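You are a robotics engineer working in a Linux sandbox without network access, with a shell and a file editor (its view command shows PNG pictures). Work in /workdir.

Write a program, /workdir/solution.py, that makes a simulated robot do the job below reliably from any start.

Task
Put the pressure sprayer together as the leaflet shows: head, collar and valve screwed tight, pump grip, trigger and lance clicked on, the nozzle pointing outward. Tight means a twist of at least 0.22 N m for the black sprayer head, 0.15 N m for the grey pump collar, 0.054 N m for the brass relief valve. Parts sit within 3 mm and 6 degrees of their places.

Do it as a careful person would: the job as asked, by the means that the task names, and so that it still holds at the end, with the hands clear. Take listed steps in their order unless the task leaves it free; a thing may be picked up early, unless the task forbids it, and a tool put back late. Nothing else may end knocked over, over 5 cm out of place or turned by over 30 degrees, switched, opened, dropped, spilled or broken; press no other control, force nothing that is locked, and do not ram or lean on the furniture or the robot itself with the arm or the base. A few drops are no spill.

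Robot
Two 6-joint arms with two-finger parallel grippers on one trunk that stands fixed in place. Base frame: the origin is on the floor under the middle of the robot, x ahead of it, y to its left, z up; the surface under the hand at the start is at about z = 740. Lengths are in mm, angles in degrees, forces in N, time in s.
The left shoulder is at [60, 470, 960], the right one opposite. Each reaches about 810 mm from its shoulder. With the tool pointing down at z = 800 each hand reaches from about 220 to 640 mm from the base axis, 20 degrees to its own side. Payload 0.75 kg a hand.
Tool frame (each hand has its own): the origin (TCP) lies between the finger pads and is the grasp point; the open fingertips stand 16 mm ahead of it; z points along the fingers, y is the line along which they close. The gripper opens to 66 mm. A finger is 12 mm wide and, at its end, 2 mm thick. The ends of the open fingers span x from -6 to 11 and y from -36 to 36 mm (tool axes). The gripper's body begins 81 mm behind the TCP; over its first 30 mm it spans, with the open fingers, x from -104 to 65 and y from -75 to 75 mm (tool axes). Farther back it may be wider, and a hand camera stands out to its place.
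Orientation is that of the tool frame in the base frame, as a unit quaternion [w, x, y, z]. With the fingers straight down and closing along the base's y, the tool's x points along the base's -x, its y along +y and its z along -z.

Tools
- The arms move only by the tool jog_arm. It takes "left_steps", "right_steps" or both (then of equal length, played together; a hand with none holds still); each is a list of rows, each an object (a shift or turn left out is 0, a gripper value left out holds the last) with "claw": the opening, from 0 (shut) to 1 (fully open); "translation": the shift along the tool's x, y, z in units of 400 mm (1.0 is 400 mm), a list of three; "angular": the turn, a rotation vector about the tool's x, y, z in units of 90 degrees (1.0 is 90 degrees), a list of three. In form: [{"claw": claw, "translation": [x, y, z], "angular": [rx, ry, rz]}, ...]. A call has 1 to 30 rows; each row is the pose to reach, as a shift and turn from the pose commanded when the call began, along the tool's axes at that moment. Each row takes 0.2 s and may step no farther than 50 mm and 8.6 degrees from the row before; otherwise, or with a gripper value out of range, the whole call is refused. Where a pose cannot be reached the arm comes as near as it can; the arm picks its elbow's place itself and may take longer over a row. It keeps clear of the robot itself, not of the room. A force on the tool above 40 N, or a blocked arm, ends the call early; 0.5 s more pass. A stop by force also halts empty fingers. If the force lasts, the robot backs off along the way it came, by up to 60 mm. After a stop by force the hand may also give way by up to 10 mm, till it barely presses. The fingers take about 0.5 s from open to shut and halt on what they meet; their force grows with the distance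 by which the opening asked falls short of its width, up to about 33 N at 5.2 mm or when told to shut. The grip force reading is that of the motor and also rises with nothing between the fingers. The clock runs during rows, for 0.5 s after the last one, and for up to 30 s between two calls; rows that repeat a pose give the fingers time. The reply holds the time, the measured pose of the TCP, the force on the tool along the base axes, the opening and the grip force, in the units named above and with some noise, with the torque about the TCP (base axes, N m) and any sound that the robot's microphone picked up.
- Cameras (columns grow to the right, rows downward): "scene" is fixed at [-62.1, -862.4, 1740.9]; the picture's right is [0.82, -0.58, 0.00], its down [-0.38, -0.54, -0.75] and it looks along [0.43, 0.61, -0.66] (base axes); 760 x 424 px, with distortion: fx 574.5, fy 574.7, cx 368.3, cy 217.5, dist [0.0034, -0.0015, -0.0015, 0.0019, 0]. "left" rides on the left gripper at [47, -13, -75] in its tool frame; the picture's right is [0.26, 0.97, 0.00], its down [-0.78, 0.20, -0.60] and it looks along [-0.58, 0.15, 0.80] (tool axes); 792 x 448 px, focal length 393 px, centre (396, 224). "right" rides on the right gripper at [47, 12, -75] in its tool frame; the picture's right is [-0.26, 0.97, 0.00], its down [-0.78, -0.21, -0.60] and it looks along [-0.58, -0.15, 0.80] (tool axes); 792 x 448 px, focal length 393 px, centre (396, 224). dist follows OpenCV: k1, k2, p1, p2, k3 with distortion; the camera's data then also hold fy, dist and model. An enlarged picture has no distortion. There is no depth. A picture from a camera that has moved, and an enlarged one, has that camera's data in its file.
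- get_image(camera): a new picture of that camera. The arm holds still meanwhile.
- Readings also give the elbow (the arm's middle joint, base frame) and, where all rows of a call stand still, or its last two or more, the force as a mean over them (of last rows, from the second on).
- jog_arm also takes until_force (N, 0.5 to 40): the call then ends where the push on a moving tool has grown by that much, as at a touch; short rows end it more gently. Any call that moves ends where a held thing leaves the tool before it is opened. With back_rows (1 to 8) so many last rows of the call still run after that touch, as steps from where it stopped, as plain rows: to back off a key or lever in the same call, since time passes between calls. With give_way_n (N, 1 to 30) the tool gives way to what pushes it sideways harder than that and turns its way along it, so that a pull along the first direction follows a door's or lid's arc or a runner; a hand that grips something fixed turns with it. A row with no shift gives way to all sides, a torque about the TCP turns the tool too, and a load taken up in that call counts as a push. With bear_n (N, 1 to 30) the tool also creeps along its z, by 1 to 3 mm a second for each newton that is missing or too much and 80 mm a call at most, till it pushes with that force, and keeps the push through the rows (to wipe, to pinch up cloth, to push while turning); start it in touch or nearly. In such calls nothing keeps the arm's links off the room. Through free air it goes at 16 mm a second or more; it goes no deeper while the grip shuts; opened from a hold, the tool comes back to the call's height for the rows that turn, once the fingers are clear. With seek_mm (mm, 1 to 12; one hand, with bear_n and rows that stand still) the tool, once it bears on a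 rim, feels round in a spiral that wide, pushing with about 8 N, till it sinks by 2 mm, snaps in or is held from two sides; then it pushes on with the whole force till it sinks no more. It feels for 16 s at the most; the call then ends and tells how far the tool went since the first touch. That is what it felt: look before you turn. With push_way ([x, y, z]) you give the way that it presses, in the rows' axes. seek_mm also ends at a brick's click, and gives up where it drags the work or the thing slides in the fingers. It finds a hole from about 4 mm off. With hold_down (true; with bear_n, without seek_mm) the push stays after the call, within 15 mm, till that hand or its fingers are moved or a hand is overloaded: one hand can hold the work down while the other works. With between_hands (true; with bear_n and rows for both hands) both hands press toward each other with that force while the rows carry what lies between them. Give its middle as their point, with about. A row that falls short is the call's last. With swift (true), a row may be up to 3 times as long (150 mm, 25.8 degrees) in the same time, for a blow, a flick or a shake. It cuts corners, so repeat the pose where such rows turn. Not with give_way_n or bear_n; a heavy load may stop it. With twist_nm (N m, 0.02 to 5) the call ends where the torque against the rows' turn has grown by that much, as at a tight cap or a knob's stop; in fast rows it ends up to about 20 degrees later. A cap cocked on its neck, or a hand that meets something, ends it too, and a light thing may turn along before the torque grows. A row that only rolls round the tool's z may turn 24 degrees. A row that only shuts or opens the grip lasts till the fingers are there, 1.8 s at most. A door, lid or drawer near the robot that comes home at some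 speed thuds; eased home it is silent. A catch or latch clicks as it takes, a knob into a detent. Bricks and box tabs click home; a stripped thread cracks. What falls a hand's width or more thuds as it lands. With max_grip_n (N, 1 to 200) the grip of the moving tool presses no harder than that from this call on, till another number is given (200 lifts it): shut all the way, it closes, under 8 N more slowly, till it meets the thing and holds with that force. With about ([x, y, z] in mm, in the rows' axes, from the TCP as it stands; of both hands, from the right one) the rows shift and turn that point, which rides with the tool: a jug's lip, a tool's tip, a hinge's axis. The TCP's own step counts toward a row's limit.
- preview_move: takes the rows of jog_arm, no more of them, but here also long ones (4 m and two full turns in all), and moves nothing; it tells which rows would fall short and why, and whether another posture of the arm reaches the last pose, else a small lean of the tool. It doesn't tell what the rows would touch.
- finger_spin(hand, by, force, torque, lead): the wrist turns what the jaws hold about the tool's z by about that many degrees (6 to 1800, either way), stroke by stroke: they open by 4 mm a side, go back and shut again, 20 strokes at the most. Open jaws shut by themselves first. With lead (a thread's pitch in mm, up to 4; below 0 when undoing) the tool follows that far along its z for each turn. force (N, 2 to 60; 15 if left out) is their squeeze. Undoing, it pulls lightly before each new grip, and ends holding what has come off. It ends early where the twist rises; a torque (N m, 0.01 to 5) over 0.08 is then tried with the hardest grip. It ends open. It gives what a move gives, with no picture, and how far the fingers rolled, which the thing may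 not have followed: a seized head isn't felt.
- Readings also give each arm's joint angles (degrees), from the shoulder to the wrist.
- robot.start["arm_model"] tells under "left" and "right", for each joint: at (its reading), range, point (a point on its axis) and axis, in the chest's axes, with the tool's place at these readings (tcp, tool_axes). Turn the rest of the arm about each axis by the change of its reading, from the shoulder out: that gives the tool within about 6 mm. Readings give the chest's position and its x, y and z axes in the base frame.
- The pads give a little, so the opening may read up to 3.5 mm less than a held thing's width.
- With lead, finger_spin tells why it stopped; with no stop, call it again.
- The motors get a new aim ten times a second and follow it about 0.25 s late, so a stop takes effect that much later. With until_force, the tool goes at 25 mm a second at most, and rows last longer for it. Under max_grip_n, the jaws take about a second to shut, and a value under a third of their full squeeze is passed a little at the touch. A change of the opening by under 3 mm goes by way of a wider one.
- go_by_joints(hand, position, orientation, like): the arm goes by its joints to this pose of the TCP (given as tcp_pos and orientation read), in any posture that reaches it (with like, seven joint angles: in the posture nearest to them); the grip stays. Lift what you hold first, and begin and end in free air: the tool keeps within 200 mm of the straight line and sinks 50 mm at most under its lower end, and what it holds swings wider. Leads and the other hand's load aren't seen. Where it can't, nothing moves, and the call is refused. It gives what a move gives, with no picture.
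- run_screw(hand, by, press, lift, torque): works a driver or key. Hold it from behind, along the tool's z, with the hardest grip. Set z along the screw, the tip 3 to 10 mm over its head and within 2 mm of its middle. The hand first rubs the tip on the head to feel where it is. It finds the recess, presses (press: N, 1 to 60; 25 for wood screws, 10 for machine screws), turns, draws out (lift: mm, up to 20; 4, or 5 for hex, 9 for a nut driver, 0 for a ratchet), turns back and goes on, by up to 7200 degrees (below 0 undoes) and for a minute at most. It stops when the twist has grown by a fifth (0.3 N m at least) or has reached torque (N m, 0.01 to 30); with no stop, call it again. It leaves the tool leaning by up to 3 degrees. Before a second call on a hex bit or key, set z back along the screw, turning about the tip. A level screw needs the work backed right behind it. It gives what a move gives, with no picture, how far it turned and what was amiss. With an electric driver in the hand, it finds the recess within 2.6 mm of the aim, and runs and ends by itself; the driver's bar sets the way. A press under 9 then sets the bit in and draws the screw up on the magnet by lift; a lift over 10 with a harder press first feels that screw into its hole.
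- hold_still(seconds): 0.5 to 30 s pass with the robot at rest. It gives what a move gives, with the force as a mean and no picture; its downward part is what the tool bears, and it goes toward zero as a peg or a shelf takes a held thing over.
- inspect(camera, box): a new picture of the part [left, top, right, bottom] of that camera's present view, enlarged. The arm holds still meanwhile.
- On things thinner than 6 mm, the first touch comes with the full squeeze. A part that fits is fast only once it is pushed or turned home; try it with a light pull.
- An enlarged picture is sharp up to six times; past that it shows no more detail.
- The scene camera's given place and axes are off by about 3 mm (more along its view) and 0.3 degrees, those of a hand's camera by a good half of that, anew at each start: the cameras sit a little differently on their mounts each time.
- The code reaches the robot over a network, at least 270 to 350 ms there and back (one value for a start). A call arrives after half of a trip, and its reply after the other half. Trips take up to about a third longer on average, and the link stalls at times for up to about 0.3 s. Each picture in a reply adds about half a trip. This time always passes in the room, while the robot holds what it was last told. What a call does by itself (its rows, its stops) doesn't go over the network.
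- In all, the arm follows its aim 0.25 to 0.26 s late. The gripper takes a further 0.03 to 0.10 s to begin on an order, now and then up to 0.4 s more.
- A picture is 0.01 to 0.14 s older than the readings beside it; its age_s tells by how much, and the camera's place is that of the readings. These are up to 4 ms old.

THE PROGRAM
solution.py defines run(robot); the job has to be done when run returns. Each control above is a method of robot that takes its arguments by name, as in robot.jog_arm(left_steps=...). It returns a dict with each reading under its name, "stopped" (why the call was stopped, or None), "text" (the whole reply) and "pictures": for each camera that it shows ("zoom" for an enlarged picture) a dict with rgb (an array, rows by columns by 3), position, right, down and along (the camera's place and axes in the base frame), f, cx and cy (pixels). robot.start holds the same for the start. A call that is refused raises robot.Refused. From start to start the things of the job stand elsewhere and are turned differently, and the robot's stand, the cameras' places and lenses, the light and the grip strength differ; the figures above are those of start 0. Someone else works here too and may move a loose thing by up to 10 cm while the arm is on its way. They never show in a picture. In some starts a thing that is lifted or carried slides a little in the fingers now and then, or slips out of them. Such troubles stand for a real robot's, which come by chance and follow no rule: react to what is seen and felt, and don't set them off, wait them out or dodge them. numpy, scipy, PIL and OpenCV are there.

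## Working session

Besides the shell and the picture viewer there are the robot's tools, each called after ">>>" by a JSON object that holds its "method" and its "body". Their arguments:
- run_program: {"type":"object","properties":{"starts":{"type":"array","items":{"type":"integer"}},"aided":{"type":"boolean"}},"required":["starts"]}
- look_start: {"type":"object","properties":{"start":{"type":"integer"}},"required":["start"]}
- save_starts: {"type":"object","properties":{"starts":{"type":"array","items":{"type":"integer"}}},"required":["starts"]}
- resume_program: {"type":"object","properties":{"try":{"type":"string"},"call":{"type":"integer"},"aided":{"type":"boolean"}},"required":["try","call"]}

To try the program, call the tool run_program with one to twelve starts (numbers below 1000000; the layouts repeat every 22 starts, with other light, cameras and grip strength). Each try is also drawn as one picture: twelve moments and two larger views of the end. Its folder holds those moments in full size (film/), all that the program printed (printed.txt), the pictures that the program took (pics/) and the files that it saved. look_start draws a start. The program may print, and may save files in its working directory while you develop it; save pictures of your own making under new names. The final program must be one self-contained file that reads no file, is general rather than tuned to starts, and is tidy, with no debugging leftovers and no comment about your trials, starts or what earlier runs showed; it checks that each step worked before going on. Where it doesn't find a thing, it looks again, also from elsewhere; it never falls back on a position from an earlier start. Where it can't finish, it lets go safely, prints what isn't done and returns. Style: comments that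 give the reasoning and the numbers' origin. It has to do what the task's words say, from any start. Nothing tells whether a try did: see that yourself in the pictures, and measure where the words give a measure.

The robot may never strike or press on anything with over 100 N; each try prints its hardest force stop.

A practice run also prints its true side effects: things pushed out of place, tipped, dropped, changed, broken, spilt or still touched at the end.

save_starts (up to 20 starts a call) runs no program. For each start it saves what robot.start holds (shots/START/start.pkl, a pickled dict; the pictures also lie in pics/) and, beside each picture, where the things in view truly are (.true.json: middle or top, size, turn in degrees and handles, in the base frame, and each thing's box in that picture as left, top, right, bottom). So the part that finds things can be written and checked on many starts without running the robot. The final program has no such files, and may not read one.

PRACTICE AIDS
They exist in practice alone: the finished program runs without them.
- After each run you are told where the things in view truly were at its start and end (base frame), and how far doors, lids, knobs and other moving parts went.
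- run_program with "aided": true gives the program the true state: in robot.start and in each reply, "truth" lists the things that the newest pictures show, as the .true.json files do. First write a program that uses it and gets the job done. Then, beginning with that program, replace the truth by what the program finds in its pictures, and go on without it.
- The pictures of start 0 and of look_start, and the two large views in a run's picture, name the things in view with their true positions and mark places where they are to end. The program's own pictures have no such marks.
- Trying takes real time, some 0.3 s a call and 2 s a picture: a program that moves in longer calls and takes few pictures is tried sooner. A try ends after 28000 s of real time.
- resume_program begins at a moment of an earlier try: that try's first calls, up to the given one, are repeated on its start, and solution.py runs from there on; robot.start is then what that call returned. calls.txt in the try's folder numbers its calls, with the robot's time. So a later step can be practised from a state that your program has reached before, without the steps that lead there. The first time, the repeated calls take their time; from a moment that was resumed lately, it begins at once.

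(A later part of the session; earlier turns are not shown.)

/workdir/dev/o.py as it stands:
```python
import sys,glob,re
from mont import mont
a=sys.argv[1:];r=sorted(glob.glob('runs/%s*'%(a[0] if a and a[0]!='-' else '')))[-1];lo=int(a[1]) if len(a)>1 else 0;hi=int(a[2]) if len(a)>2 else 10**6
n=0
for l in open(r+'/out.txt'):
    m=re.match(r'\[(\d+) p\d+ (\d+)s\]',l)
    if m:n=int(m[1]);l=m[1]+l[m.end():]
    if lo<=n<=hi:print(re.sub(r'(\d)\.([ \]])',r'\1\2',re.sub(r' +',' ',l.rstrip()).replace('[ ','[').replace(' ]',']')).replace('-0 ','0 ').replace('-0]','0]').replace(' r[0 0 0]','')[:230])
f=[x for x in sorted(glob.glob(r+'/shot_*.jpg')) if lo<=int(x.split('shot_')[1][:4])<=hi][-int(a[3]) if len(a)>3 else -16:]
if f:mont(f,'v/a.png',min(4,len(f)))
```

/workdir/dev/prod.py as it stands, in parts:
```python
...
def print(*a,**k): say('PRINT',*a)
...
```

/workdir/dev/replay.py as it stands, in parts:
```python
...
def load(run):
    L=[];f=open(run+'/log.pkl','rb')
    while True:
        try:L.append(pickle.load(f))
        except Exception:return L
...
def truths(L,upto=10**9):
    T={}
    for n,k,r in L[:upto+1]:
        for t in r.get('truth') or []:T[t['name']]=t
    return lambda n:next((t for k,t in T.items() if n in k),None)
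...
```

```bash
cd /workdir && cat src/65_grasps.py; cat dev/o.sh dev/p.sh; sed -n '1,/DONE strainer/p' runs/044_start170/out.txt | cut -c1-200 | head -70; head -20 runs/044_start156/out.txt | cut -c1-200
```

```text
# --------------------------------------------------------------------------------------
# Choosing the hand and the grasp
# --------------------------------------------------------------------------------------

PAD_X = 4.0     # the middle of the pads near the fingertips, along the tool's x


class Hold:
    """A place to take a part: `height` up its axis and `aside` of it, where it is `width` thick.

    `depth` is the pads' spot along the tool's z; `cost` ranks the hold among the part's others.
    """

    def __init__(self, height, width, depth, cost=0.0, aside=0.0, squeeze=200):
        self.height, self.width, self.depth, self.cost = height, width, depth, cost
        self.aside, self.squeeze = aside, squeeze
        self.opening = min(FULL_OPENING, width + 18)

    def grasp(self, azimuth, pitch, roll):
        """The tool's pose in the part's frame. At pitch 90 it comes along the axis, from the top."""
        return shift(z=self.height) @ pose(tool_axes(azimuth, pitch, roll)) @ shift(-PAD_X, self.aside, -self.depth)


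# For each part the best pitch and the holds. Long parts go in from high up, where the arm
# reaches only with a flatter hand. Deep holds come first, as they outlast a slide. The seal is
# taken lightly by its wall, so that it stays round.
HOLDS = {
    "flask": (60, [Hold(144, 42.4, 10), Hold(117, 53.8, 6, cost=0.6)]),
    "strainer": (70, [Hold(86.5, 42, 4), Hold(86.5, 42, 10, cost=1)]),
    "seal": (90, [Hold(2.1, 4, depth, cost, aside, squeeze=12) for aside in (19.2, -19.2)
                  for depth, cost in ((13.5, 0), (15.5, 2))]),
    "head": (75, [Hold(34, 52, 7), Hold(57.5, 33, 11, cost=1)]),
    "barrel": (60, [Hold(116.5, 32.2, 4), Hold(116.5, 32.2, 10, cost=1)]),
    "rod": (60, [Hold(133, 8, 7), Hold(133, 8, 13.5, cost=1.5)]),
    "collar": (75, [Hold(9, 42.2, 10), Hold(11.5, 42.2, 10, cost=0.7)]),
    "grip": (75, [Hold(20.5, 38, 6), Hold(21, 38, 12, cost=1)]),
    "valve": (65, [Hold(16, 15.8, 10), Hold(18, 15.8, 13, cost=1)]),
    "trigger": (75, [Hold(17.2, 20.6, 11), Hold(17.2, 20.6, 13, cost=1)]),
    "lance": (70, [Hold(27, 15.6, 8), Hold(30, 15.6, 9, cost=0.7)]),
}


def far_side(grasp):
    """In a ring's frame, the level direction from the pads that hold its wall to the opposite wall."""
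    return -unit(carry(grasp, (PAD_X, 0, 13)) * [1, 1, 0])


def arriving(part, grasp):
    """The tool's pose in the frame of the part's place. The seal arrives with its far side dipped."""
    return pose(turn(np.cross(UP, far_side(grasp)) * np.radians(12))) @ grasp if part.name == "seal" else grasp


def strain(arm, tool):
    """How awkward a pose is for the arm: near a limit, the stretched elbow or the straight wrist."""
    joints = arm.joints_for(tool, 1.5)
    if joints is None:
        return np.inf
    _, shoulder, elbow, forearm, wrist, roll = np.degrees(joints)
    return (max(0, shoulder - 66) / 3 + max(0, 42 - elbow) / 15 + 0.4 * (forearm / 90) ** 2
            + max(0, 35 - wrist) / 15 + max(0, wrist - 110) / 10 + (roll / 170) ** 4)


def fits_hand(part, hold, grasp):
    """Whether the hand, on its way in and while it shuts, touches the part with the pads alone."""
    for width, back in ((hold.width + 1, 0), (hold.opening, 0), (hold.opening, 15), (hold.opening, 35)):
        hand = Union(PALM, hand_shape(width)[0])
        if Placed(hand, grasp @ shift(z=-back)).distance(part.skin).min() < (3 if width == hold.opening else -0.5):
            return False
    return True


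class Plan:
    """Which arm takes a part by which hold and grasp, and how the part arrives turned about its axis."""

    def __init__(self, cost, arm, hold, grasp, yaw):
        self.cost, self.arm, self.hold, self.grasp, self.yaw = cost, arm, hold, grasp, yaw


def plan_grasps(pilot, part, goals, any_yaw=True):
    """The ways to take the part where it is and bring it to each goal, the best first.

    The search is finer where the choice is small: for the lance, or if a coarse one finds nothing.
    """
    coarse = (90, 80, 70, 60, 50, 45, 40, 35, 30, 20, 10, 0)
    return (part.name != "lance" and search_grasps(pilot, part, goals, any_yaw, coarse, 15)
            or search_grasps(pilot, part, goals, any_yaw, range(90, -1, -5), 5))


def search_grasps(pilot, part, goals, any_yaw, pitches, step):
    options = []
    best_pitch, holds = HOLDS[part.name]
    for arm, hold, pitch, roll in itertools.product(pilot.rig.arms.values(), holds, pitches, (0, 180)):
        # A standing part is reached farthest straight from the shoulder, a lying one best from above.
        way = UP if abs(part.pose[2, 2]) < 0.8 else arm.shoulder - part.centre
        azimuths = np.arange(0, 360, step) + heading(way @ part.pose[:3, :3])
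        grasps = [hold.grasp(azimuth, pitch, roll) for azimuth in azimuths]
        picks = [strain(arm, part.pose @ grasp) if (part.pose @ grasp)[2, 2] < -0.25 else np.inf for grasp in grasps]
        if min(picks) == np.inf:
            continue
        arrivals = [arriving(part, grasp) for grasp in grasps]
        places = [max(strain(arm, goal @ grasp) for goal in goals) if any_yaw or pick < np.inf else np.inf
                  for grasp, pick in zip(arrivals, picks)]
        # The hand's own camera sees the part's foot only within these angles from the tool's axis,
        # and next to nothing of the rod if it looks along it.
        foot = inverse(grasps[0])[:3, 3] - arm.mount[:3, 3]
        blind = (int(not 10 < np.degrees(np.arctan2(-foot[0], foot[2])) < 60)
                 + 3 * (part.name == "rod" and norm((grasps[0] @ arm.mount)[:2, 3]) < 25))
        for i, pick in enumerate(picks):
            for j in range(len(grasps)) if any_yaw else [i]:
                cost = 0.5 * pick + places[j] + hold.cost + abs(pitch - best_pitch) / 40 + roll / 400 + 0.6 * blind
                if cost < np.inf:
                    options.append((cost, arm, hold, grasps[i], arrivals[j], azimuths[j] - azimuths[i]))
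    gauge, rooms = functools.cache(lambda arm, widths: pilot.gauge(arm, widths, [part], alone=True)), {}

    def room(arm, hold, grasp, picking):
        opening, frame = (hold.opening, part.pose) if picking else (hold.width + 8, goals[-1])
        key = arm, picking, id(grasp)
        if key not in rooms:
            rooms[key] = np.inf if not picking or fits_hand(part, hold, grasp) else -1
            for back in (0, 20, 45):
                joints = arm.joints_for(frame @ grasp @ shift(z=-back)) if rooms[key] > 0 else None
                widths = opening if back else hold.width, opening
                rooms[key] = -1 if joints is None else min(rooms[key], gauge(arm, widths)(joints))
        return rooms[key]

    plans = []
    for cost, arm, hold, taken, given, yaw in sorted(options, key=lambda option: option[0]):
        if len(plans) > 3 and cost > plans[3].cost:
            break
        if room(arm, hold, taken, True) > 0.8 and room(arm, hold, given, False) > 0.5:
            cost += 3 / room(arm, hold, taken, True) + 1 / room(arm, hold, given, False)
            rivals = [plan for plan in plans if plan.grasp is taken and plan.arm is arm]
            if all(cost < rival.cost for rival in rivals):
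                plans = [plan for plan in plans if plan not in rivals] + [Plan(cost, arm, hold, taken, yaw)]
                plans.sort(key=lambda plan: plan.cost)
    return plans[:4]


#!/bin/bash
# o.sh run [from [to]] : out.txt between these calls + montage of the last 20 shots in that range
cd /workdir; ./py dev/o.py "$@"
#!/bin/bash
# p.sh RUN FROM TO [COLS WIDTH] : montage of the program's own pictures with these numbers
cd /workdir; F=$(ls runs/$1/pics/*.png | sort -V | awk -F/ -v a=$2 -v b=$3 '{n=$NF+0} n>=a&&n<=b'); echo $F | wc -w; ./py dev/mont.py ${4:-5} ${5:-320} $F
[0 p0 0s] survey()
[54 p94 80s] .find(rod) -> 0.63  
[54 p96 80s] .find(lance) -> 0.46  
[54 p97 80s] .find(seal) -> 0.67  
[54 p120 80s] .find(flask) -> 0.61  cpu5
[54 p205 80s] .find(head) -> 0.62  cpu14
[54 p228 80s] .find(barrel) -> 0.55  cpu4
[54 p248 80s] .find(strainer) -> 0.50  cpu3
[54 p260 80s] .find(collar) -> 0.60  
[54 p276 80s] .find(grip) -> 0.50  cpu2
[54 p287 80s] .find(valve) -> 0.51  
[54 p301 80s] .find(trigger) -> 0.63  cpu2
[54 p301 80s] survey ->  
   flask [526.2  44.4 823.6] t0 true [533.0, 43.0, 824.0] y-78 t0
   strainer [646.   13.6 798.2] t0 true [653.0, 12.0, 797.0] y110 t0
   seal [462.8 171.4 758.9] t0 true [470.0, 170.0, 759.0] y-90 t0
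   head [577.3 332.4 779.5] t1 true [584.0, 331.0, 780.0] y-134 t0
   barrel [531.2 164.5 808.3] t0 true [539.0, 163.0, 808.0] y-20 t0
   rod [ 462.8 -188.5  818.7] t0 true [470.0, -190.0, 820.0] y-90 t0
   collar [632.5 -96.6 758.2] t0 true [640.0, -98.0, 758.0] y178 t0
   grip [ 302.6 -288.7  754.4] t0 true [310.0, -290.0, 755.0] y-156 t0
   valve [ 416.6 -117.5  762.2] t0 true [424.0, -119.0, 761.0] y-25 t0
   trigger [ 621.2 -168.5  759.9] t0 true [628.0, -170.0, 760.0] y178 t0
   lance [ 572.4 -384.5  788.2] t0 true [580.0, -385.0, 789.0] y-90 t0 cpu51
[54 p301 80s] CHECKPOINT flask call 54
[54 p304 80s] plans plan(l c0.7 h144 pitch60 roll0 yaw-15) plan(l c0.7 h144 pitch60 roll0 yaw0) cpu1
[54 p304 80s] grasp(flask)
[56 p317 115s] .fit() -> [flask] flask q0.74 d[-0.4  0.5  0.3] r[-0.  -0.3  0. ] l 
[59 p319 120s] .settle(L) -> 0.70  
[60 p320 120s] .fit() -> [flask] flask q0.74 d[-0.1 -0.1  0.1] r[-0.  0.  0.] l 
[62 p322 123s] .settle(L) -> 0.69  
[64 p323 126s] grasp -> plan(l c0.7 h144 pitch60 roll0 yaw-15) w41.8 q[-45.  41.  63.  10.  46. -23.] 
[66 p326 128s] fit() -> [flask] flask q0.68 d[ 1.4 -0.5 -0.1] r[-0.1 -0.7 -0. ] l 
[66 p326 128s] put(L)
[68 p331 131s] .fit() -> [flask] flask q0.75 d[-0.   0.1 -0.1] r[ 0. -0.  0.] l 
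[70 p333 134s] .settle(L tries=3) -> 2.40  
[73 p335 138s] .settle(L tries=3) -> 1.40  
[73 p335 138s] .release(L)
[77 p342 148s] watch(R 300 ignore=[flask]) ->  az112 el23 d301 
[79 p346 148s] .fit() -> [flask] flask q0.72 d[-3.   1.2 -0.4] r[-0.  0.  0.] rl 
[79 p346 148s] locate([R,L]) ->  [294.8 -37.5 739.6] y0 true [302.0, -39.0, 815.0] y-93 t0  
[79 p346 148s] DONE flask 68s 25 calls cpu2
[79 p346 148s] CHECKPOINT strainer call 79
[79 p351 148s] plans plan(l c2.4 h86 pitch40 roll180 yaw-120) plan(l c2.5 h86 pitch40 roll0 yaw15) cpu1
[79 p351 148s] grasp(strainer)
[81 p358 157s] .fit() -> [strainer] strainer q0.74 d[0.3 0.2 0.8] r[-0.2 -0.6  0. ] l 
[83 p359 161s] .settle(L) -> 1.06  
[84 p361 161s] .fit() -> [strainer] strainer q0.74 d[ 0.2  0.  -0.1] r[-0.1  0.2  0. ] l 
[86 p362 164s] .settle(L) -> 1.21  
[88 p364 167s] grasp -> plan(l c2.4 h86 pitch40 roll180 yaw-120) w40.1 q[-41.  64.  40.  28.  28. 142.] 
[89 p366 169s] hold_over(L)
[90 p367 169s] .fit() -> [strainer] strainer q0.67 d[ 1.   0.3 -0.2] r[-0.2  0.4 -0. ] l 
[94 p385 189s] .watch(R 220 20 [strainer]) ->  az112 el20 d216 
[96 p388 189s] ..fit() -> [flask] flask q0.67 d[-0.2  0.1 -0.3] r[ 0. -0. -0.] rl 
[96 p388 189s] .locate([R,L]) ->  [294.6 -37.4 739.7] y0 true [302.0, -39.0, 815.0] y-93 t0  
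[98 p391 189s] .fit() -> [strainer] strainer q0.62 d[-0.4  0.2  0.1] r[0.2 0.4 0. ] lr 
[98 p391 189s] enter(L 150 flask)
[101 p395 193s] ..fit() -> [strainer,flask] strainer q0.67 d[-0.1 -0.3 -0.2] r[-0.3  0.2  0. ] flask q0.66 d[ 0.1 -0.1  0.7] r[ 0.  0. -0.] lr 
[101 p395 193s] .measure(L 150 flask sides=2) ->  rel[0.7 1.3 3.5] tilt0.8 
[104 p398 198s] .settle(L tries=25) -> 0.75 miss[ 0.1 -0.1  0.7] 0.4deg 
[111 p405 204s] ..fit() -> [strainer,flask] strainer q0.71 d[0.3 0.3 0.1] r[ 0.4 -0.5  0. ] flask q0.64 d[-0.2  0.1  0.2] r[ 0.  0. -0.] lr 
[111 p405 204s] .measure(L 150 flask) ->  rel[-0.4 -0.1 -9.2] tilt0.6 
[115 p411 212s] lower(L 13) ->  off[-0.4 -0.3 11.8] tilt0.3 yaw-120 
[115 p411 212s] release(L)
[120 p419 217s] .search(strainer) -> True strainer q0.69 d[ 0.2 -0.2 -3.4] r[-0.8  0.3  0. ] rl 
[120 p420 217s] .fit() -> [strainer,flask] strainer q0.67 d[-0.1 -0.1 -0.1] r[-0.  -0.1  0. ] flask q0.57 d[ 0.6 -0.6 -0.7] r[0. 0. 0.] rl 
[120 p420 217s] look_at(strainer [R,L]) -> True off[-1.4  1.1  0.1] tilt0.9 yaw-120 true [302.0, -39.0, 853.0] y-10 t0 
[120 p420 217s] DONE strainer 69s 41 calls cpu6
[0 p0 0s] survey()
[54 p157 86s] .find(rod) -> 0.54  
[54 p159 86s] .find(lance) -> 0.41  
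[54 p161 86s] .find(seal) -> 0.60  
[54 p194 86s] .find(flask) -> 0.56  cpu5
[54 p285 86s] .find(head) -> 0.54  cpu14
[54 p307 86s] .find(barrel) -> 0.51  cpu4
[54 p366 86s] .find(strainer) -> 0.44  cpu13
[54 p370 86s] .find(collar) -> 0.50  
[54 p385 86s] .find(grip) -> 0.36  cpu8
[54 p392 86s] .find(valve) -> 0.39  cpu6
[54 p394 86s] .find(trigger) -> 0.58  
[54 p394 86s] survey ->  
   flask [471.3 -74.5 819.3] t0 true [469.0, -71.0, 824.0] y-17 t0
   strainer [466.6 353.3 797.7] t0 true [461.0, 357.0, 797.0] y133 t0
   seal [473.7 165.9 759.5] t0 true [470.0, 170.0, 759.0] y-90 t0
   head [641.1 -34.6 778. ] t1 true [637.0, -30.0, 780.0] y22 t0
   barrel [679.2 138.3 807.5] t1 true [675.0, 143.0, 808.0] y-137 t0
   rod [ 472.1 -193.6  818.7] t0 true [470.0, -190.0, 820.0] y-90 t0
   collar [ 545.9 -204.1  757. ] t0 true [544.0, -200.0, 758.0] y162 t0
```

```bash
cd /workdir && dev/o.sh 044_start156 162 190 8 >/dev/null; grep -n "" runs/044_start156/calls.txt | sed -n 163,180p | cut -c1-200; cat dev/replay.py | head -60
```

```text
163:163 312.3 s jog_arm
164:164 313.4 s jog_arm
165:165 313.7 s inspect
166:166 315.8 s jog_arm
167:167 317.3 s jog_arm
168:168 318.8 s jog_arm
169:169 319.1 s inspect
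170:170 321.3 s jog_arm
171:171 322.8 s jog_arm
172:172 324.2 s jog_arm
173:173 325.5 s jog_arm
174:174 326.9 s jog_arm
175:175 328.5 s jog_arm
176:176 330.9 s hold_still
177:177 332.0 s jog_arm
178:178 333.5 s jog_arm
179:179 334.6 s go_by_joints
180:180 335.6 s jog_arm
import pickle,cv2,numpy as np,glob,sys
from core import *
from mont import mont,plot
np.set_printoptions(suppress=True,precision=2,linewidth=190)
def load(run):
    L=[];f=open(run+'/log.pkl','rb')
    while True:
        try:L.append(pickle.load(f))
        except Exception:return L
def withpics(run,r):
    r=dict(r);r['pictures']={c:dict(p,rgb=cv2.imread(picfile(run,p['file']))[:,:,::-1]) for c,p in r['pictures'].items()};return r
class Fake:
    def __init__(s,start):s.start=start
def views_of(run,L,rig,lo=1,hi=9999):
    V={}
    for n,k,r in L[1:]:
        if 'left_tcp_pos' in r:rig.link.readings=r
        for c,p in r['pictures'].items():
            i=int(p['file'].split('_')[0])
            if lo<=i<=hi:V[i]=View(rig,k['camera'],withpics(run,r)['pictures'][c])
    return V
def open_run(run):
    L=load(run);rig=Rig(Fake(withpics(run,L[0][2])))
    try:
        e=pickle.load(open(run+'/cal.pkl','rb'))
        for c in e:rig.errors_of(c)[:]=e[c]
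    except FileNotFoundError:pass
    return L,rig

_files={}
def picfile(run,f):
    i=int(f.split('_')[0]) if isinstance(f,str) else f
    if i==0:return run+'/pics/'+f
    if run not in _files:_files[run]=sorted(glob.glob(run+'/pics/*.png'),key=lambda x:int(x.split('/')[-1].split('_')[0]));_files[run]=_files[run][len(pickle.load(open(run+'/log.pkl','rb'))[2]['pictures']):]
    return _files[run][i-1]
def rectify(v,O,ex,ey,xr,yr,s,step=5,gamma=1):
    xs=np.arange(xr[0],xr[1],1/s);ys=np.arange(yr[1],yr[0],-1/s)
    P=np.asarray(O)+xs[None,:,None]*ex+ys[:,None,None]*ey;u=v.project(P)[0].astype(np.float32)
    im=cv2.remap(v.rgb[:,:,::-1],u[...,0],u[...,1],cv2.INTER_CUBIC);im=(255*(im/255)**gamma).astype(np.uint8);g=im.copy()
    for x in np.arange(np.ceil(xr[0]/step)*step,xr[1],step):cv2.line(g,(int(round((x-xr[0])*s)),0),(int(round((x-xr[0])*s)),9999),(255,0,0) if x%(2*step)==0 else (255,255,0))
    for y in np.arange(np.ceil(yr[0]/step)*step,yr[1],step):cv2.line(g,(0,int(round((yr[1]-y)*s))),(9999,int(round((yr[1]-y)*s))),(255,0,0) if y%(2*step)==0 else (255,255,0))
    im=cv2.addWeighted(im,.72,g,.28,0)
    for x in np.arange(np.ceil(xr[0]/step/2)*step*2,xr[1],step*2):cv2.putText(im,'%d'%x,(int((x-xr[0])*s)-6,10),0,.35,(255,0,0))
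    for y in np.arange(np.ceil(yr[0]/step/2)*step*2,yr[1],step*2):cv2.putText(im,'%d'%y,(0,int((yr[1]-y)*s)+4),0,.35,(255,0,0))
    return im
def hcat(ims):
    h=max(i.shape[0] for i in ims);return np.hstack([np.pad(i,((0,h-i.shape[0]),(0,2),(0,0))) for i in ims])
def vcat(ims):
    w=max(i.shape[1] for i in ims);return np.vstack([np.pad(i,((0,2),(0,w-i.shape[1]),(0,0))) for i in ims])
def draw(view,things,occ=None,size=400,focus=None,margin=1.15,gamma=.8,flip=True,shiftcam=None,rad=None):
    """crop round the focus with model edges as dots"""
    occ=occ if occ is not None else things;focus=things[0] if focus is None else focus
    c=carry(focus.pose_in(view),focus.middle) if hasattr(focus,'middle') else np.asarray(focus,float);u,d=view.project(c);r=(rad or focus.radius*margin)*view.focal/d;s=size/2/r
    sg=-1 if flip and view.frame[2,1]>0 else 1
    M=np.array([[sg*s,0,size/2-sg*s*u[0]],[0,sg*s,size/2-sg*s*u[1]]]);src=view.rgb[:,:,::-1]
    if s<.7:src=cv2.GaussianBlur(src,(0,0),.4/s)
    im=cv2.warpAffine(np.ascontiguousarray(src),M,(size,size),flags=cv2.INTER_CUBIC);im=(255*(im/255)**gamma).astype(np.uint8)
    for t in things:
        S=Sighting(view,t,occ,1.2)
        for p,m,o in zip(view.project(S.points)[0],S.matches(),S.outline):
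```

View /workdir/v/a.png

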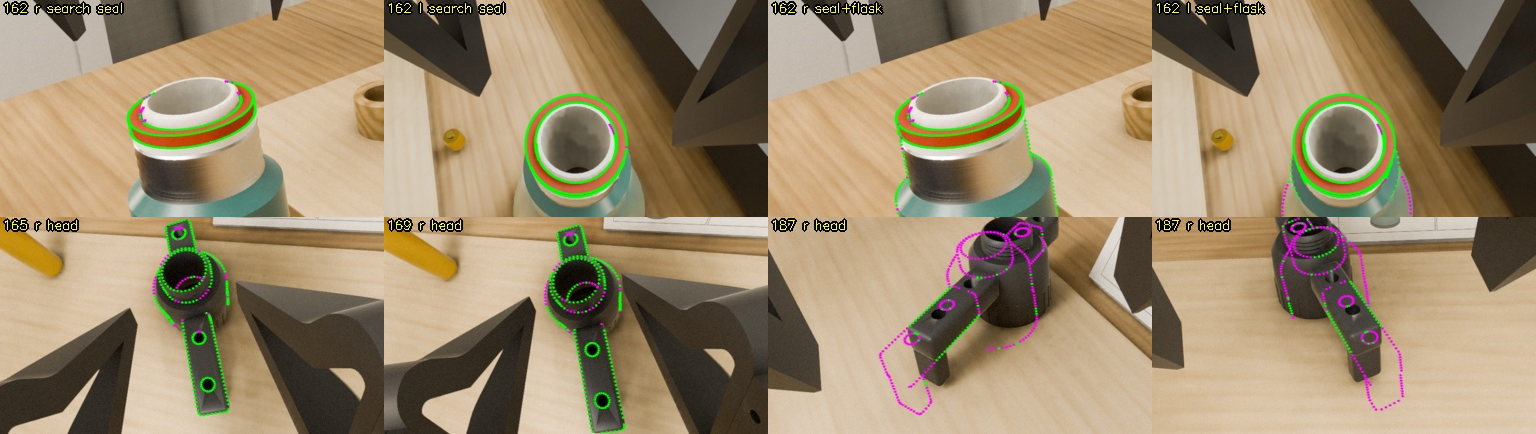

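```bash
cd /workdir && cat > /tmp/a.py <<'EOF'
from replay import *
L=load('runs/044_start156')
for i in range(163,182):
    n,k,r=L[i]
    T=truths(L,i)
    try:h=T('head')
    except Exception: h=None
    print(i,n,{a:b for a,b in k.items() if 'steps' not in a},len(k.get('right_steps',[])),r.get('right_tcp_pos'),r.get('right_force'),r.get('right_grip_width'),r.get('right_grasp_force'),h and (h['centre'],h['yaw']),r['text'].partition('heard')[2][:20])
EOF
./py /tmp/a.py; sed -n '60,100p' dev/replay.py; grep -h "grasp -> plan" runs/0{38,39,40,44}*/out.txt | grep " h58 " | cut -c1-140
```

```text
163 jog_arm {} 30 [612.3, -45.0, 842.4] [-4.9, -3.1, 1.4] 51.0 0.1 ([637.0, -30.0, 780.0], 22.0) 
164 jog_arm {} 1 [612.3, -45.0, 842.1] [-3.9, -3.2, 1.5] 51.0 0.0 ([637.0, -30.0, 780.0], 22.0) 
165 inspect {'camera': 'right', 'box': [66, 0, 757, 391]} 0 None None None None ([637.0, -30.0, 780.0], 22.0) 
166 jog_arm {} 5 [628.5, -38.2, 819.0] [-10.6, -9.6, 3.5] 51.0 0.1 ([637.0, -30.0, 780.0], 22.0) 
167 jog_arm {} 3 [631.0, -37.1, 820.5] [-7.9, -6.8, 2.9] 51.0 0.0 ([637.0, -30.0, 780.0], 22.0) 
168 jog_arm {} 3 [632.4, -36.4, 823.0] [-2.8, -2.6, -2.3] 51.0 0.2 ([637.0, -30.0, 780.0], 22.0) 
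169 inspect {'camera': 'right', 'box': [0, 0, 792, 448]} 0 None None None None ([637.0, -30.0, 780.0], 22.0) 
170 jog_arm {} 5 [645.8, -32.0, 808.7] [-12.1, -11.7, 3.6] 51.0 0.0 ([637.0, -30.0, 780.0], 22.0) 
171 jog_arm {} 3 [647.0, -30.7, 815.3] [-8.3, -6.0, 0.0] 51.0 0.0 ([637.0, -30.0, 780.0], 22.0) 
172 jog_arm {} 3 [648.1, -30.2, 813.9] [2.0, 2.6, 1.3] 51.0 0.1 ([637.0, -30.0, 780.0], 22.0) 
173 jog_arm {} 2 [646.6, -32.6, 809.5] [3.8, 3.4, 1.4] 51.0 0.0 ([637.0, -30.0, 780.0], 22.0) 
174 jog_arm {} 2 [645.1, -32.7, 807.4] [-9.0, -8.3, 2.8] 38.1 0.0 ([649.0, -24.0, 780.0], 18.0) 
175 jog_arm {'max_grip_n': 200} 3 [645.9, -34.0, 807.1] [-4.3, -4.5, 2.2] 0.0 16.2 ([661.0, -21.0, 780.0], 25.0) 
176 hold_still {'seconds': 1.5} 0 [646.1, -34.0, 807.1] [-4.0, -3.4, 2.6] 0.0 16.7 ([661.0, -21.0, 780.0], 25.0) 
177 jog_arm {} 0 [646.1, -34.1, 807.1] [-3.9, -4.7, 2.1] 0.0 16.2 ([661.0, -21.0, 780.0], 25.0) 
178 jog_arm {'max_grip_n': 200} 0 [646.2, -34.1, 807.1] [-3.7, -3.7, 2.2] 0.0 16.8 ([661.0, -21.0, 780.0], 25.0) 
179 go_by_joints {'hand': 'left', 'position': [295.4153789771905, 77.85773527317946, 957.4203234245463], 'like': [60.4, 21.4, 0.0, 82.3, -3.4, 76.8, -65.9], 'orientation': [0.007194683240780402, 0.8947901727498871, 0.44548495677873684, 0.029016143216128134]} 0 [646.2, -34.1, 807.1] [-3.4, -3.3, 1.9] 0.0 16.9 ([661.0, -21.0, 780.0], 25.0) 
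180 jog_arm {} 1 [646.3, -34.2, 807.1] [3.8, 3.5, 0.6] 0.0 16.6 ([662.0, -21.0, 780.0], 25.0) 
181 jog_arm {'max_grip_n': 200} 3 [647.0, -34.4, 807.6] [2.5, 2.1, 0.8] 7.9 0.0 ([662.0, -21.0, 780.0], 25.0) 
        for p,m,o in zip(view.project(S.points)[0],S.matches(),S.outline):
            q=M@np.r_[p,1];cv2.circle(im,(int(q[0]*16),int(q[1]*16)),14,((0,255,0) if o else (255,255,0)) if m>.3 else (255,0,255),-1,cv2.LINE_AA,4)
    return im
def truths(L,upto=10**9):
    T={}
    for n,k,r in L[:upto+1]:
        for t in r.get('truth') or []:T[t['name']]=t
    return lambda n:next((t for k,t in T.items() if n in k),None)
def surveyed(run):
    L,rig=open_run(run);V=list(views_of(run,L,rig,1,26).values());T=truths(L,52)
    e,pts=pickle.load(open(run+'/cal2.pkl','rb'))
    for c in e:rig.errors_of(c)[:]=e[c]
    for v in V:v.place(rig)
    W=World();tints=[Tints(v) for v in V];W.find_board(tints);pts=pts[W.on_table(pts)];level(rig,V,pts,W.ground(pts));W.fit_board(V)
    return L,rig,V,T,W,tints
def crop(view,c,rad,size,img=None):
    u,d=view.project(c);s=size/2/(rad*view.focal/d);sg=-1 if view.frame[2,1]>0 else 1
    return cv2.warpAffine(np.ascontiguousarray(view.rgb[:,:,::-1] if img is None else img),np.array([[sg*s,0,size/2-sg*s*u[0]],[0,sg*s,size/2-sg*s*u[1]]]),(size,size))
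def at_cp(run,label):
    """rig, world and the run's views, with the state of that checkpoint"""
    S=pickle.load(open('runs/%s/cp_%s.pkl'%(run,label),'rb'));rig=Rig(Fake(pickle.load(open(S['start'],'rb'))));W=World()
    for c,e in S['err'].items():rig.errors_of(c)[:]=e
    for t in [*W.parts.values(),*W.fixtures.values()]:t.local=S['things'][t.name]
    for s,a in rig.arms.items():
        l=S['arms'][s][3]
        if l:W.parts[l].arm=a
    L=load('runs/'+run);return rig,W,views_of('runs/'+run,L,rig)
def side(v,t,xr,yr,s=14,step=2):
    F=t.pose_in(v);ez=F[:3,2];ex=unit(np.cross(ez,v.frame[:3,3]-F[:3,3]));return rectify(v,F[:3,3],ex,ez,xr,yr,s,step)
def pics_at(run,L,call):
    return [cv2.imread(picfile(run,p['file'])) for p in L[call][2]['pictures'].values()]
[174 p580 301s] grasp -> plan(l c3.4 h58 pitch35 roll180 yaw-45) w30.8 q[ -27.   67.   42.  -39.   25. -138.] 
[177 p579 326s] grasp -> plan(l c2.6 h58 pitch50 roll180 yaw120) w31.3 q[-28.  62.  42.  26.  46. 129.] 
[203 p590 366s] grasp -> plan(l c2.7 h58 pitch45 roll0 yaw0) w31.5 q[-41.  65.  39.  23.  32. -33.] 
[187 p545 338s] grasp -> plan(l c3.4 h58 pitch35 roll180 yaw-45) w30.8 q[ -27.   65.   45.  -41.   23. -135.] 
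[186 p550 335s] grasp -> plan(r c3.2 h58 pitch40 roll180 yaw0) w31.6 q[  40.   67.   39.  -29.   31. -141.] 
[239 p633 429s] grasp -> plan(l c2.8 h58 pitch50 roll180 yaw-45) w31.9 q[-32.  44. 101. -48.  78. 134.] 
[188 p624 342s] grasp -> plan(r c3.2 h58 pitch40 roll180 yaw0) w31.7 q[  40.   65.   41.  -30.   29. -140.] 
[179 p610 331s] grasp -> plan(l c3.4 h58 pitch35 roll180 yaw-45) w30.8 q[ -27.   67.   42.  -41.   24. -137.] 
[185 p540 346s] grasp -> plan(l c3.4 h58 pitch35 roll180 yaw-45) w31.2 q[ -27.   66.   43.  -41.   23. -136.] 
[208 p605 397s] grasp -> plan(l c2.6 h58 pitch50 roll180 yaw120) w31.2 q[-29.  62.  43.  27.  46. 128.] 
```

```bash
cd /workdir
ls dev; cat src/55_finding.py; sed -n '/^class Sighting/,/^class Fit/p' src/50_fitting.py
```

```text
__pycache__
a1.py
a2.py
a3.py
a4.py
base.py
core.py
e.py
ed.py
fake.py
forces.py
g.sh
gt.py
hook.py
jl.py
lab.py
last.sh
loose.py
mem.sh
mont.py
o.py
o.sh
p.sh
par.sh
prod.py
ramp.py
refine.py
replay.py
s.sh
sfm.py
shapes0.py
src_lab
stiff.py
t1.py
t_body.py
t_find.py
t_lying.py
t_plat.py
t_survey.py
tight.py
x1.py
x2.py
x3.py
x4.py
x5.py
x6.py
x7.py
x_ramp.py
x_ramp2.py
# --------------------------------------------------------------------------------------
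# Finding things: the views vote by colour on a grid over the table, and edges decide
# --------------------------------------------------------------------------------------

FOUND = 0.33    # in whole pictures a part matches by 0.4 to 0.7, another thing by under 0.3
CELL = 4.0
GRID_CORNER, GRID_CELLS = np.array([200.0, -640.0]), (160, 320)     # all that the hands can reach


def step_up(values, middle, width):
    return np.clip((values - middle) / width + 0.5, 0, 1)


class Tints:
    """A view's colours as logarithms against the bare board, which takes out light and colour cast.

    Pixels that show the robot don't count. `boards` keeps each camera's newest colour of the board.
    """

    def __init__(self, view, boards):
        self.view, size = view, view.rgb.shape[1::-1]
        spots = np.array(list(itertools.product(range(450, 700, 15), range(-330, 331, 15), [TABLE_Z])), float)
        spots = spots[in_sight(view, spots, [])]
        if len(spots) > 25:
            boards[view.camera] = np.median(view.sample(spots[:, None], 1.0)[:, 0], axis=0) + 1
        self.board = boards.get(view.camera, np.full(3, 255, np.float32))
        pixels = np.stack(np.meshgrid(*[np.arange(4, length, 8) for length in size]), -1)
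        rays, eye = view.rays(pixels.reshape(-1, 2)), view.frame[:3, 3]
        ends = eye + rays * ((eye[2] - TABLE_Z) / np.maximum(-rays[:, 2:], 0.05))
        self.hidden = view.robot.hides(ends, eye, margin=1.0).reshape(pixels.shape[:2]) | (view.camera not in boards)
        self.behind = ends.reshape(*pixels.shape[:2], 3)

    def free(self, backdrop=None):
        """1 in the pixels that count. `backdrop` tells what of the table's plane may lie behind them."""
        hidden = self.hidden | ~backdrop(self.behind) if backdrop else self.hidden
        return 1 - cv2.resize(cv2.dilate(hidden.astype(np.uint8), np.ones((3, 3))), self.view.rgb.shape[1::-1])

    def likeness(self, colour):
        """From 0 to 1. Wood gets yellower and a little redder as it gets darker; parts lie off that line."""
        red, green, blue = cv2.split(cv2.log(self.view.rgb / self.board + np.float32(0.03)))
        light = (red + green) / 2
        redness, yellowness = red - green, light - blue
        beyond_wood = redness - np.minimum(0.4 * yellowness, 0.4)
        teal = step_up(-beyond_wood, 0.13, 0.1)
        if colour == "teal":
            return teal * (yellowness < 0.3)
        if colour == "red":
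            return step_up(beyond_wood, 0.2, 0.16) * (light > -1.8)
        if colour == "yellow":
            return step_up(yellowness + 1.25 * light - np.clip(redness, 0, 0.2), 0.14, 0.2) * (beyond_wood < 0.05)
        if colour == "black":
            return step_up(-light - 0.9 * np.maximum(yellowness, 0), 0.6, 0.4) * (1 - teal)
        if colour == "pale":
            return step_up(-yellowness - 0.55 * light, 0.09, 0.08) * (1 - teal) * (beyond_wood < 0.1)
        return step_up(-yellowness, -0.08, 0.16)        # the board, against the table


def vote(tints, colour, heights, known=(), backdrop=None):
    """For each cell (x, y, height), the share of the views that show the colour there."""
    sums = np.zeros((len(heights), *GRID_CELLS, 2), np.float32)
    for tint in tints:
        view, free = tint.view, tint.free(backdrop)
        for thing in known:
            pixels, depth = view.project(carry(thing.pose_in(view), thing.skin))
            if (depth > 20).any():
                outline = cv2.convexHull(pixels[depth > 20].astype(np.int32))
                cv2.polylines(cv2.fillConvexPoly(free, outline, 0), [outline], True, 0, 5)
        layers = cv2.blur(np.dstack([tint.likeness(colour) * free, free]).astype(np.float32), (3, 3))
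        lens = np.array([[view.focal, 0, view.centre[0]], [0, view.focal, view.centre[1]], [0, 0, 1]])
        for total, height in zip(sums, heights):
            cells = np.array([[0, CELL, GRID_CORNER[0]], [CELL, 0, GRID_CORNER[1]], [0, 0, height], [0, 0, 1]])
            warp = lens @ inverse(view.frame)[:3] @ cells
            rows, columns = map(np.arange, GRID_CELLS)
            ahead = np.add.outer(warp[2, 1] * rows, warp[2, 0] * columns) > 20 - warp[2, 2]
            seen = cv2.warpPerspective(layers, warp, GRID_CELLS[::-1], flags=cv2.INTER_LINEAR | cv2.WARP_INVERSE_MAP)
            cv2.add(total, seen, total, ahead.view(np.uint8))
    return np.moveaxis(sums[..., 0] / (sums[..., 1] + 0.7), 0, -1)


def best_views(views, thing, things, count):
    """The views that show the thing largest and most whole, from differing sides."""
    points = thing.points(12)
    others = [other for other in things if other is not thing]
    ways = np.array([view.frame[:3, 3] - thing.centre for view in views])
    worth = np.array([in_sight(view, points, others).mean() ** 2 * view.focal for view in views]) / norm(ways)
    chosen = []
    while len(chosen) < count and worth.max() > 0:
        chosen.append(views[worth.argmax()])
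        way, worth[worth.argmax()] = ways[worth.argmax()], 0
        worth *= np.clip(0.3 + norm(unit(ways) - unit(way)), 0, 1)
    return chosen


class World:
    """The parts and the board, and where they are."""

    def __init__(self):
        self.parts = {part.name: part for part in make_parts()}
        self.fixtures = {fixture.name: fixture for fixture in make_fixtures()}
        self.board = self.fixtures["board"]

    @property
    def things(self):
        return [thing for thing in [*self.parts.values(), *self.fixtures.values()] if thing.local is not None]

    def small_things(self, ignore):
        """All but the board and the leaflet."""
        return [thing for thing in self.things if thing not in ignore and thing.radius < 150]

    def off_board(self, points):
        """How far the points lie outside the board's outline."""
        return (abs(carry(inverse(self.board.local), points)[..., :2]) - self.board.skin[:, :2].max(0)).max(-1)

    def ground(self, points, margin=0.0):
        return TABLE_Z + BOARD_THICKNESS * (self.off_board(points) < margin)

    def clearance(self, spots, ignore):
        """How far, seen from above, each spot is from the things on the table."""
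        skins = [carry(thing.pose, thing.skin[::5]) for thing in self.small_things(ignore)]
        return np.min([norm(spots[:, None, :2] - skin[:, :2]).min(1) for skin in skins], axis=0)

    def find_board(self, tints):
        """Slides the board's outline over the votes: pale wood inside it, the table's outside."""
        top = TABLE_Z + BOARD_THICKNESS
        votes, best = vote(tints, "board", [top])[..., 0], -np.inf
        cells = np.stack(np.meshgrid(np.arange(-70, 71) * CELL, np.arange(-125, 126) * CELL, 0, indexing="ij"), -1)
        for yaw in np.arange(-12, 12.1, 1.0):
            self.board.local = spin(yaw)
            outside = self.off_board(cells[:, :, 0])
            inner, outer = (-20 < outside) & (outside < -2), (2 < outside) & (outside < 20)
            outline = inner / inner.sum() - outer / outer.sum()
            contrast = cv2.filter2D(votes, -1, outline, borderType=cv2.BORDER_REPLICATE)
            if contrast.max() > best:
                cell = np.array(np.unravel_index(contrast.argmax(), contrast.shape))
                best, guess = contrast.max(), shift(*(GRID_CORNER + cell * CELL), top) @ spin(yaw)
        self.board.local = guess

    def fit_board(self, views):
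        if Fit(views, {self.board: spread([0, 0, 0.5], np.array([4, 4, 0]))}, []).quality[self.board] < 0.3:
            raise Trouble("the kit's board is not to be seen")
        for fixture in self.fixtures.values():
            fixture.local = self.board.local

    def on_table(self, points):
        """The table reaches 350 mm from the board's middle towards the robot, and 590 to each side."""
        x, y, _ = np.moveaxis(carry(inverse(self.board.local), points), -1, 0)
        return (x > -340) & (abs(y) < 570) & (x < np.where((y > 80) & (y < 450), 250, 168))

    def guesses(self, part, tints):
        """For each patch of the part's colour, the likeliest ways for it to stand or lie there; the best first."""
        known = self.small_things([part])
        heights = np.arange(TABLE_Z + 2, TABLE_Z + 2 * part.radius + 20, CELL)
        cells = np.stack(np.meshgrid(*map(np.arange, GRID_CELLS), 0, indexing="ij"), -1) * CELL + np.r_[GRID_CORNER, 0]
        backdrop = self.on_table if part.colour == "pale" else None     # the wall and the leaflet are pale too
        votes = vote(tints, part.colour, heights, known, backdrop) * self.on_table(cells)
        heat = cv2.GaussianBlur((votes ** 3).sum(2), (0, 0), part.radius / CELL / 4)
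        inside, around = part.probes()
        reach = np.linspace(-1, 1, 13) * (part.radius / 2.5 + 6)
        patches = []
        for _ in range(4):
            cell, found = np.array(np.unravel_index(heat.argmax(), heat.shape)), []
            cv2.circle(heat, cell[::-1].tolist(), int(part.radius / CELL / 2 + 4), 0, -1)
            spots = np.array(list(itertools.product(reach, reach, [0]))) + np.r_[GRID_CORNER + cell * CELL, 0]
            spots[:, 2] = self.ground(spots)
            for rest in part.rests(4 if part.turned else 14):
                means = []
                for probes in (inside, around):
                    index = ((spots[:, None] + carry(rest, probes) - np.r_[GRID_CORNER, heights[0]]) / CELL).round()
                    means.append(votes.take(np.ravel_multi_index(index.astype(int).T, votes.shape, "clip")).mean(0))
                merit = means[0] - 0.7 * means[1]
                found.append((merit.max() * (1.25 if rest[2, 2] > 0.99 else 1), shift(*spots[merit.argmax()]) @ rest))
            patches.append(sorted(found, key=lambda guess: -guess[0])[:8])
        patches.sort(key=lambda found: -found[0][0])
        return [[frame for merit, frame in found if merit > max(0.6 * found[0][0], 0.02)] for found in patches]

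    def try_pose(self, part, frame, views, doubt=3.0):
        """Fits the part from this guess, and returns how well it matches."""
        part.local, part.arm = frame, None
        views = best_views(views, part, self.things, 5)
        if not views:
            return 0.0
        # A part stands square unless it lies on its side or on the board's edge.
        outside = self.off_board(carry(frame, part.skin))
        lean = 0.5 if abs(frame[2, 2]) > 0.999 and (outside.max() < -4 or outside.min() > 4) else 9.0
        doubts = {part: spread([lean, lean, 0 if part.turned else 6], np.array([doubt, doubt, 2.5]))}
        return Fit(views, doubts, self.things).quality[part]

    def find(self, part, tints):
        """Looks for the part in these views. Returns how well it matches where it was put."""
        views, best = [tint.view for tint in tints], (0.0, None)
        if part.name in HOLDERS:
            best = self.try_pose(part, self.board.local @ HOLDERS[part.name], views, 1.5), part.local
        for guesses in self.guesses(part, tints) if best[0] < FOUND else []:
            for rank, guess in enumerate(guesses):
                quality = self.try_pose(part, guess, views) - 0.004 * rank
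                if quality > best[0]:
                    best = quality, part.local
                if rank == 0 and quality > FOUND + 0.15 and part.local[2, 2] > 0.99 and part.turned:
                    break
            if best[0] > FOUND + 0.1:
                break
        part.local = best[1] if best[0] > FOUND else None
        return best[0]


class Sighting:
    """One thing's visible edge points in one view, and the picture's edges within `reach` of each.

    offsets, strengths: how far along its normal (mm) each candidate lies, and how clear it is.
    slopes: how a point moves along its normal with the thing's twist about its middle.
    normals: those normals in the base frame.
    """

    def __init__(self, view, thing, things, reach):
        frame = thing.pose_in(view)
        eye = view.frame[:3, 3]
        grain = max(norm(carry(frame, thing.middle) - eye) / view.focal, reach / 24, 0.1)   # mm a pixel
        self.view, self.thing, self.grain = view, thing, grain
        rows = Placed(thing.shape, frame).edges(eye, max(2.5 * grain, min(thing.radius / 30, 8 * grain), 0.7))
        rows = rows[in_sight(view, rows[:, 0], things)]
        normals = np.cross(unit(rows[:, 0] - eye), rows[:, 1])
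        rows, normals = rows[norm(normals) > 0.25], unit(normals[norm(normals) > 0.25])
        outward = (normals * rows[:, 2]).sum(1)
        self.points, self.normals = rows[:, 0], np.where(outward[:, None] < 0, -normals, normals)
        self.outline = outward != 0
        self.weights = np.where(self.outline, 1.0, 0.6)
        arms, ways = carry(inverse(frame), self.points) - thing.middle, self.normals @ frame[:3, :3]
        self.slopes = np.c_[np.cross(arms, ways), ways]
        self.offsets = self.strengths = np.zeros((0, CANDIDATES))
        if len(rows):
            self.search(max(int(reach / grain) + 2, 5))

    def search(self, count):
        view, grain = self.view, self.grain
        sideways = np.cross(self.normals, unit(self.points - view.frame[:3, 3]))
        steps, lanes = np.arange(-count - 2, count + 3) * grain, np.arange(-2, 3) * grain
        spots = (self.points[:, None, None] + steps[:, None] * self.normals[:, None, None]
                 + lanes[:, None, None] * sideways[:, None, None])
        strip = view.sample(spots, grain)                       # point, lane, step, colour
        tone = np.log(strip + 14)       # contrast counts by ratio, except in the noise of the darkest tones
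        line = tone.mean(1)
        across = norm(line[:, 2:] - line[:, :-2])
        along = norm(tone[:, 3:].mean(1) - tone[:, :2].mean(1))[:, 1:-1] * 2 / 3
        before, here, after = across[:, :-2], across[:, 1:-1], across[:, 2:]
        clear = here ** 2 / (here ** 2 + 0.07 ** 2 + 6 * along[:, 1:-1] ** 2) * (here / (here + 0.1)) ** 0.5
        clear *= (here > before) & (here >= after)
        offsets = steps[2:-2] + grain * np.clip((after - before) / (4 * here - 2 * after - 2 * before + 1e-9), -1, 1)
        best = np.argsort(-clear * np.exp(-(offsets / steps[-1]) ** 2 / 2), axis=1)[:, :CANDIDATES]
        self.offsets, self.strengths = (np.take_along_axis(a, best, 1) for a in (offsets, clear))

    def matches(self):
        """For each point, from 0 to 1: whether a clear edge lies on it."""
        return (self.strengths * np.exp(-self.offsets ** 2 / (2 * max(0.4, self.grain) ** 2))).max(1, initial=0)


class Fit:
```

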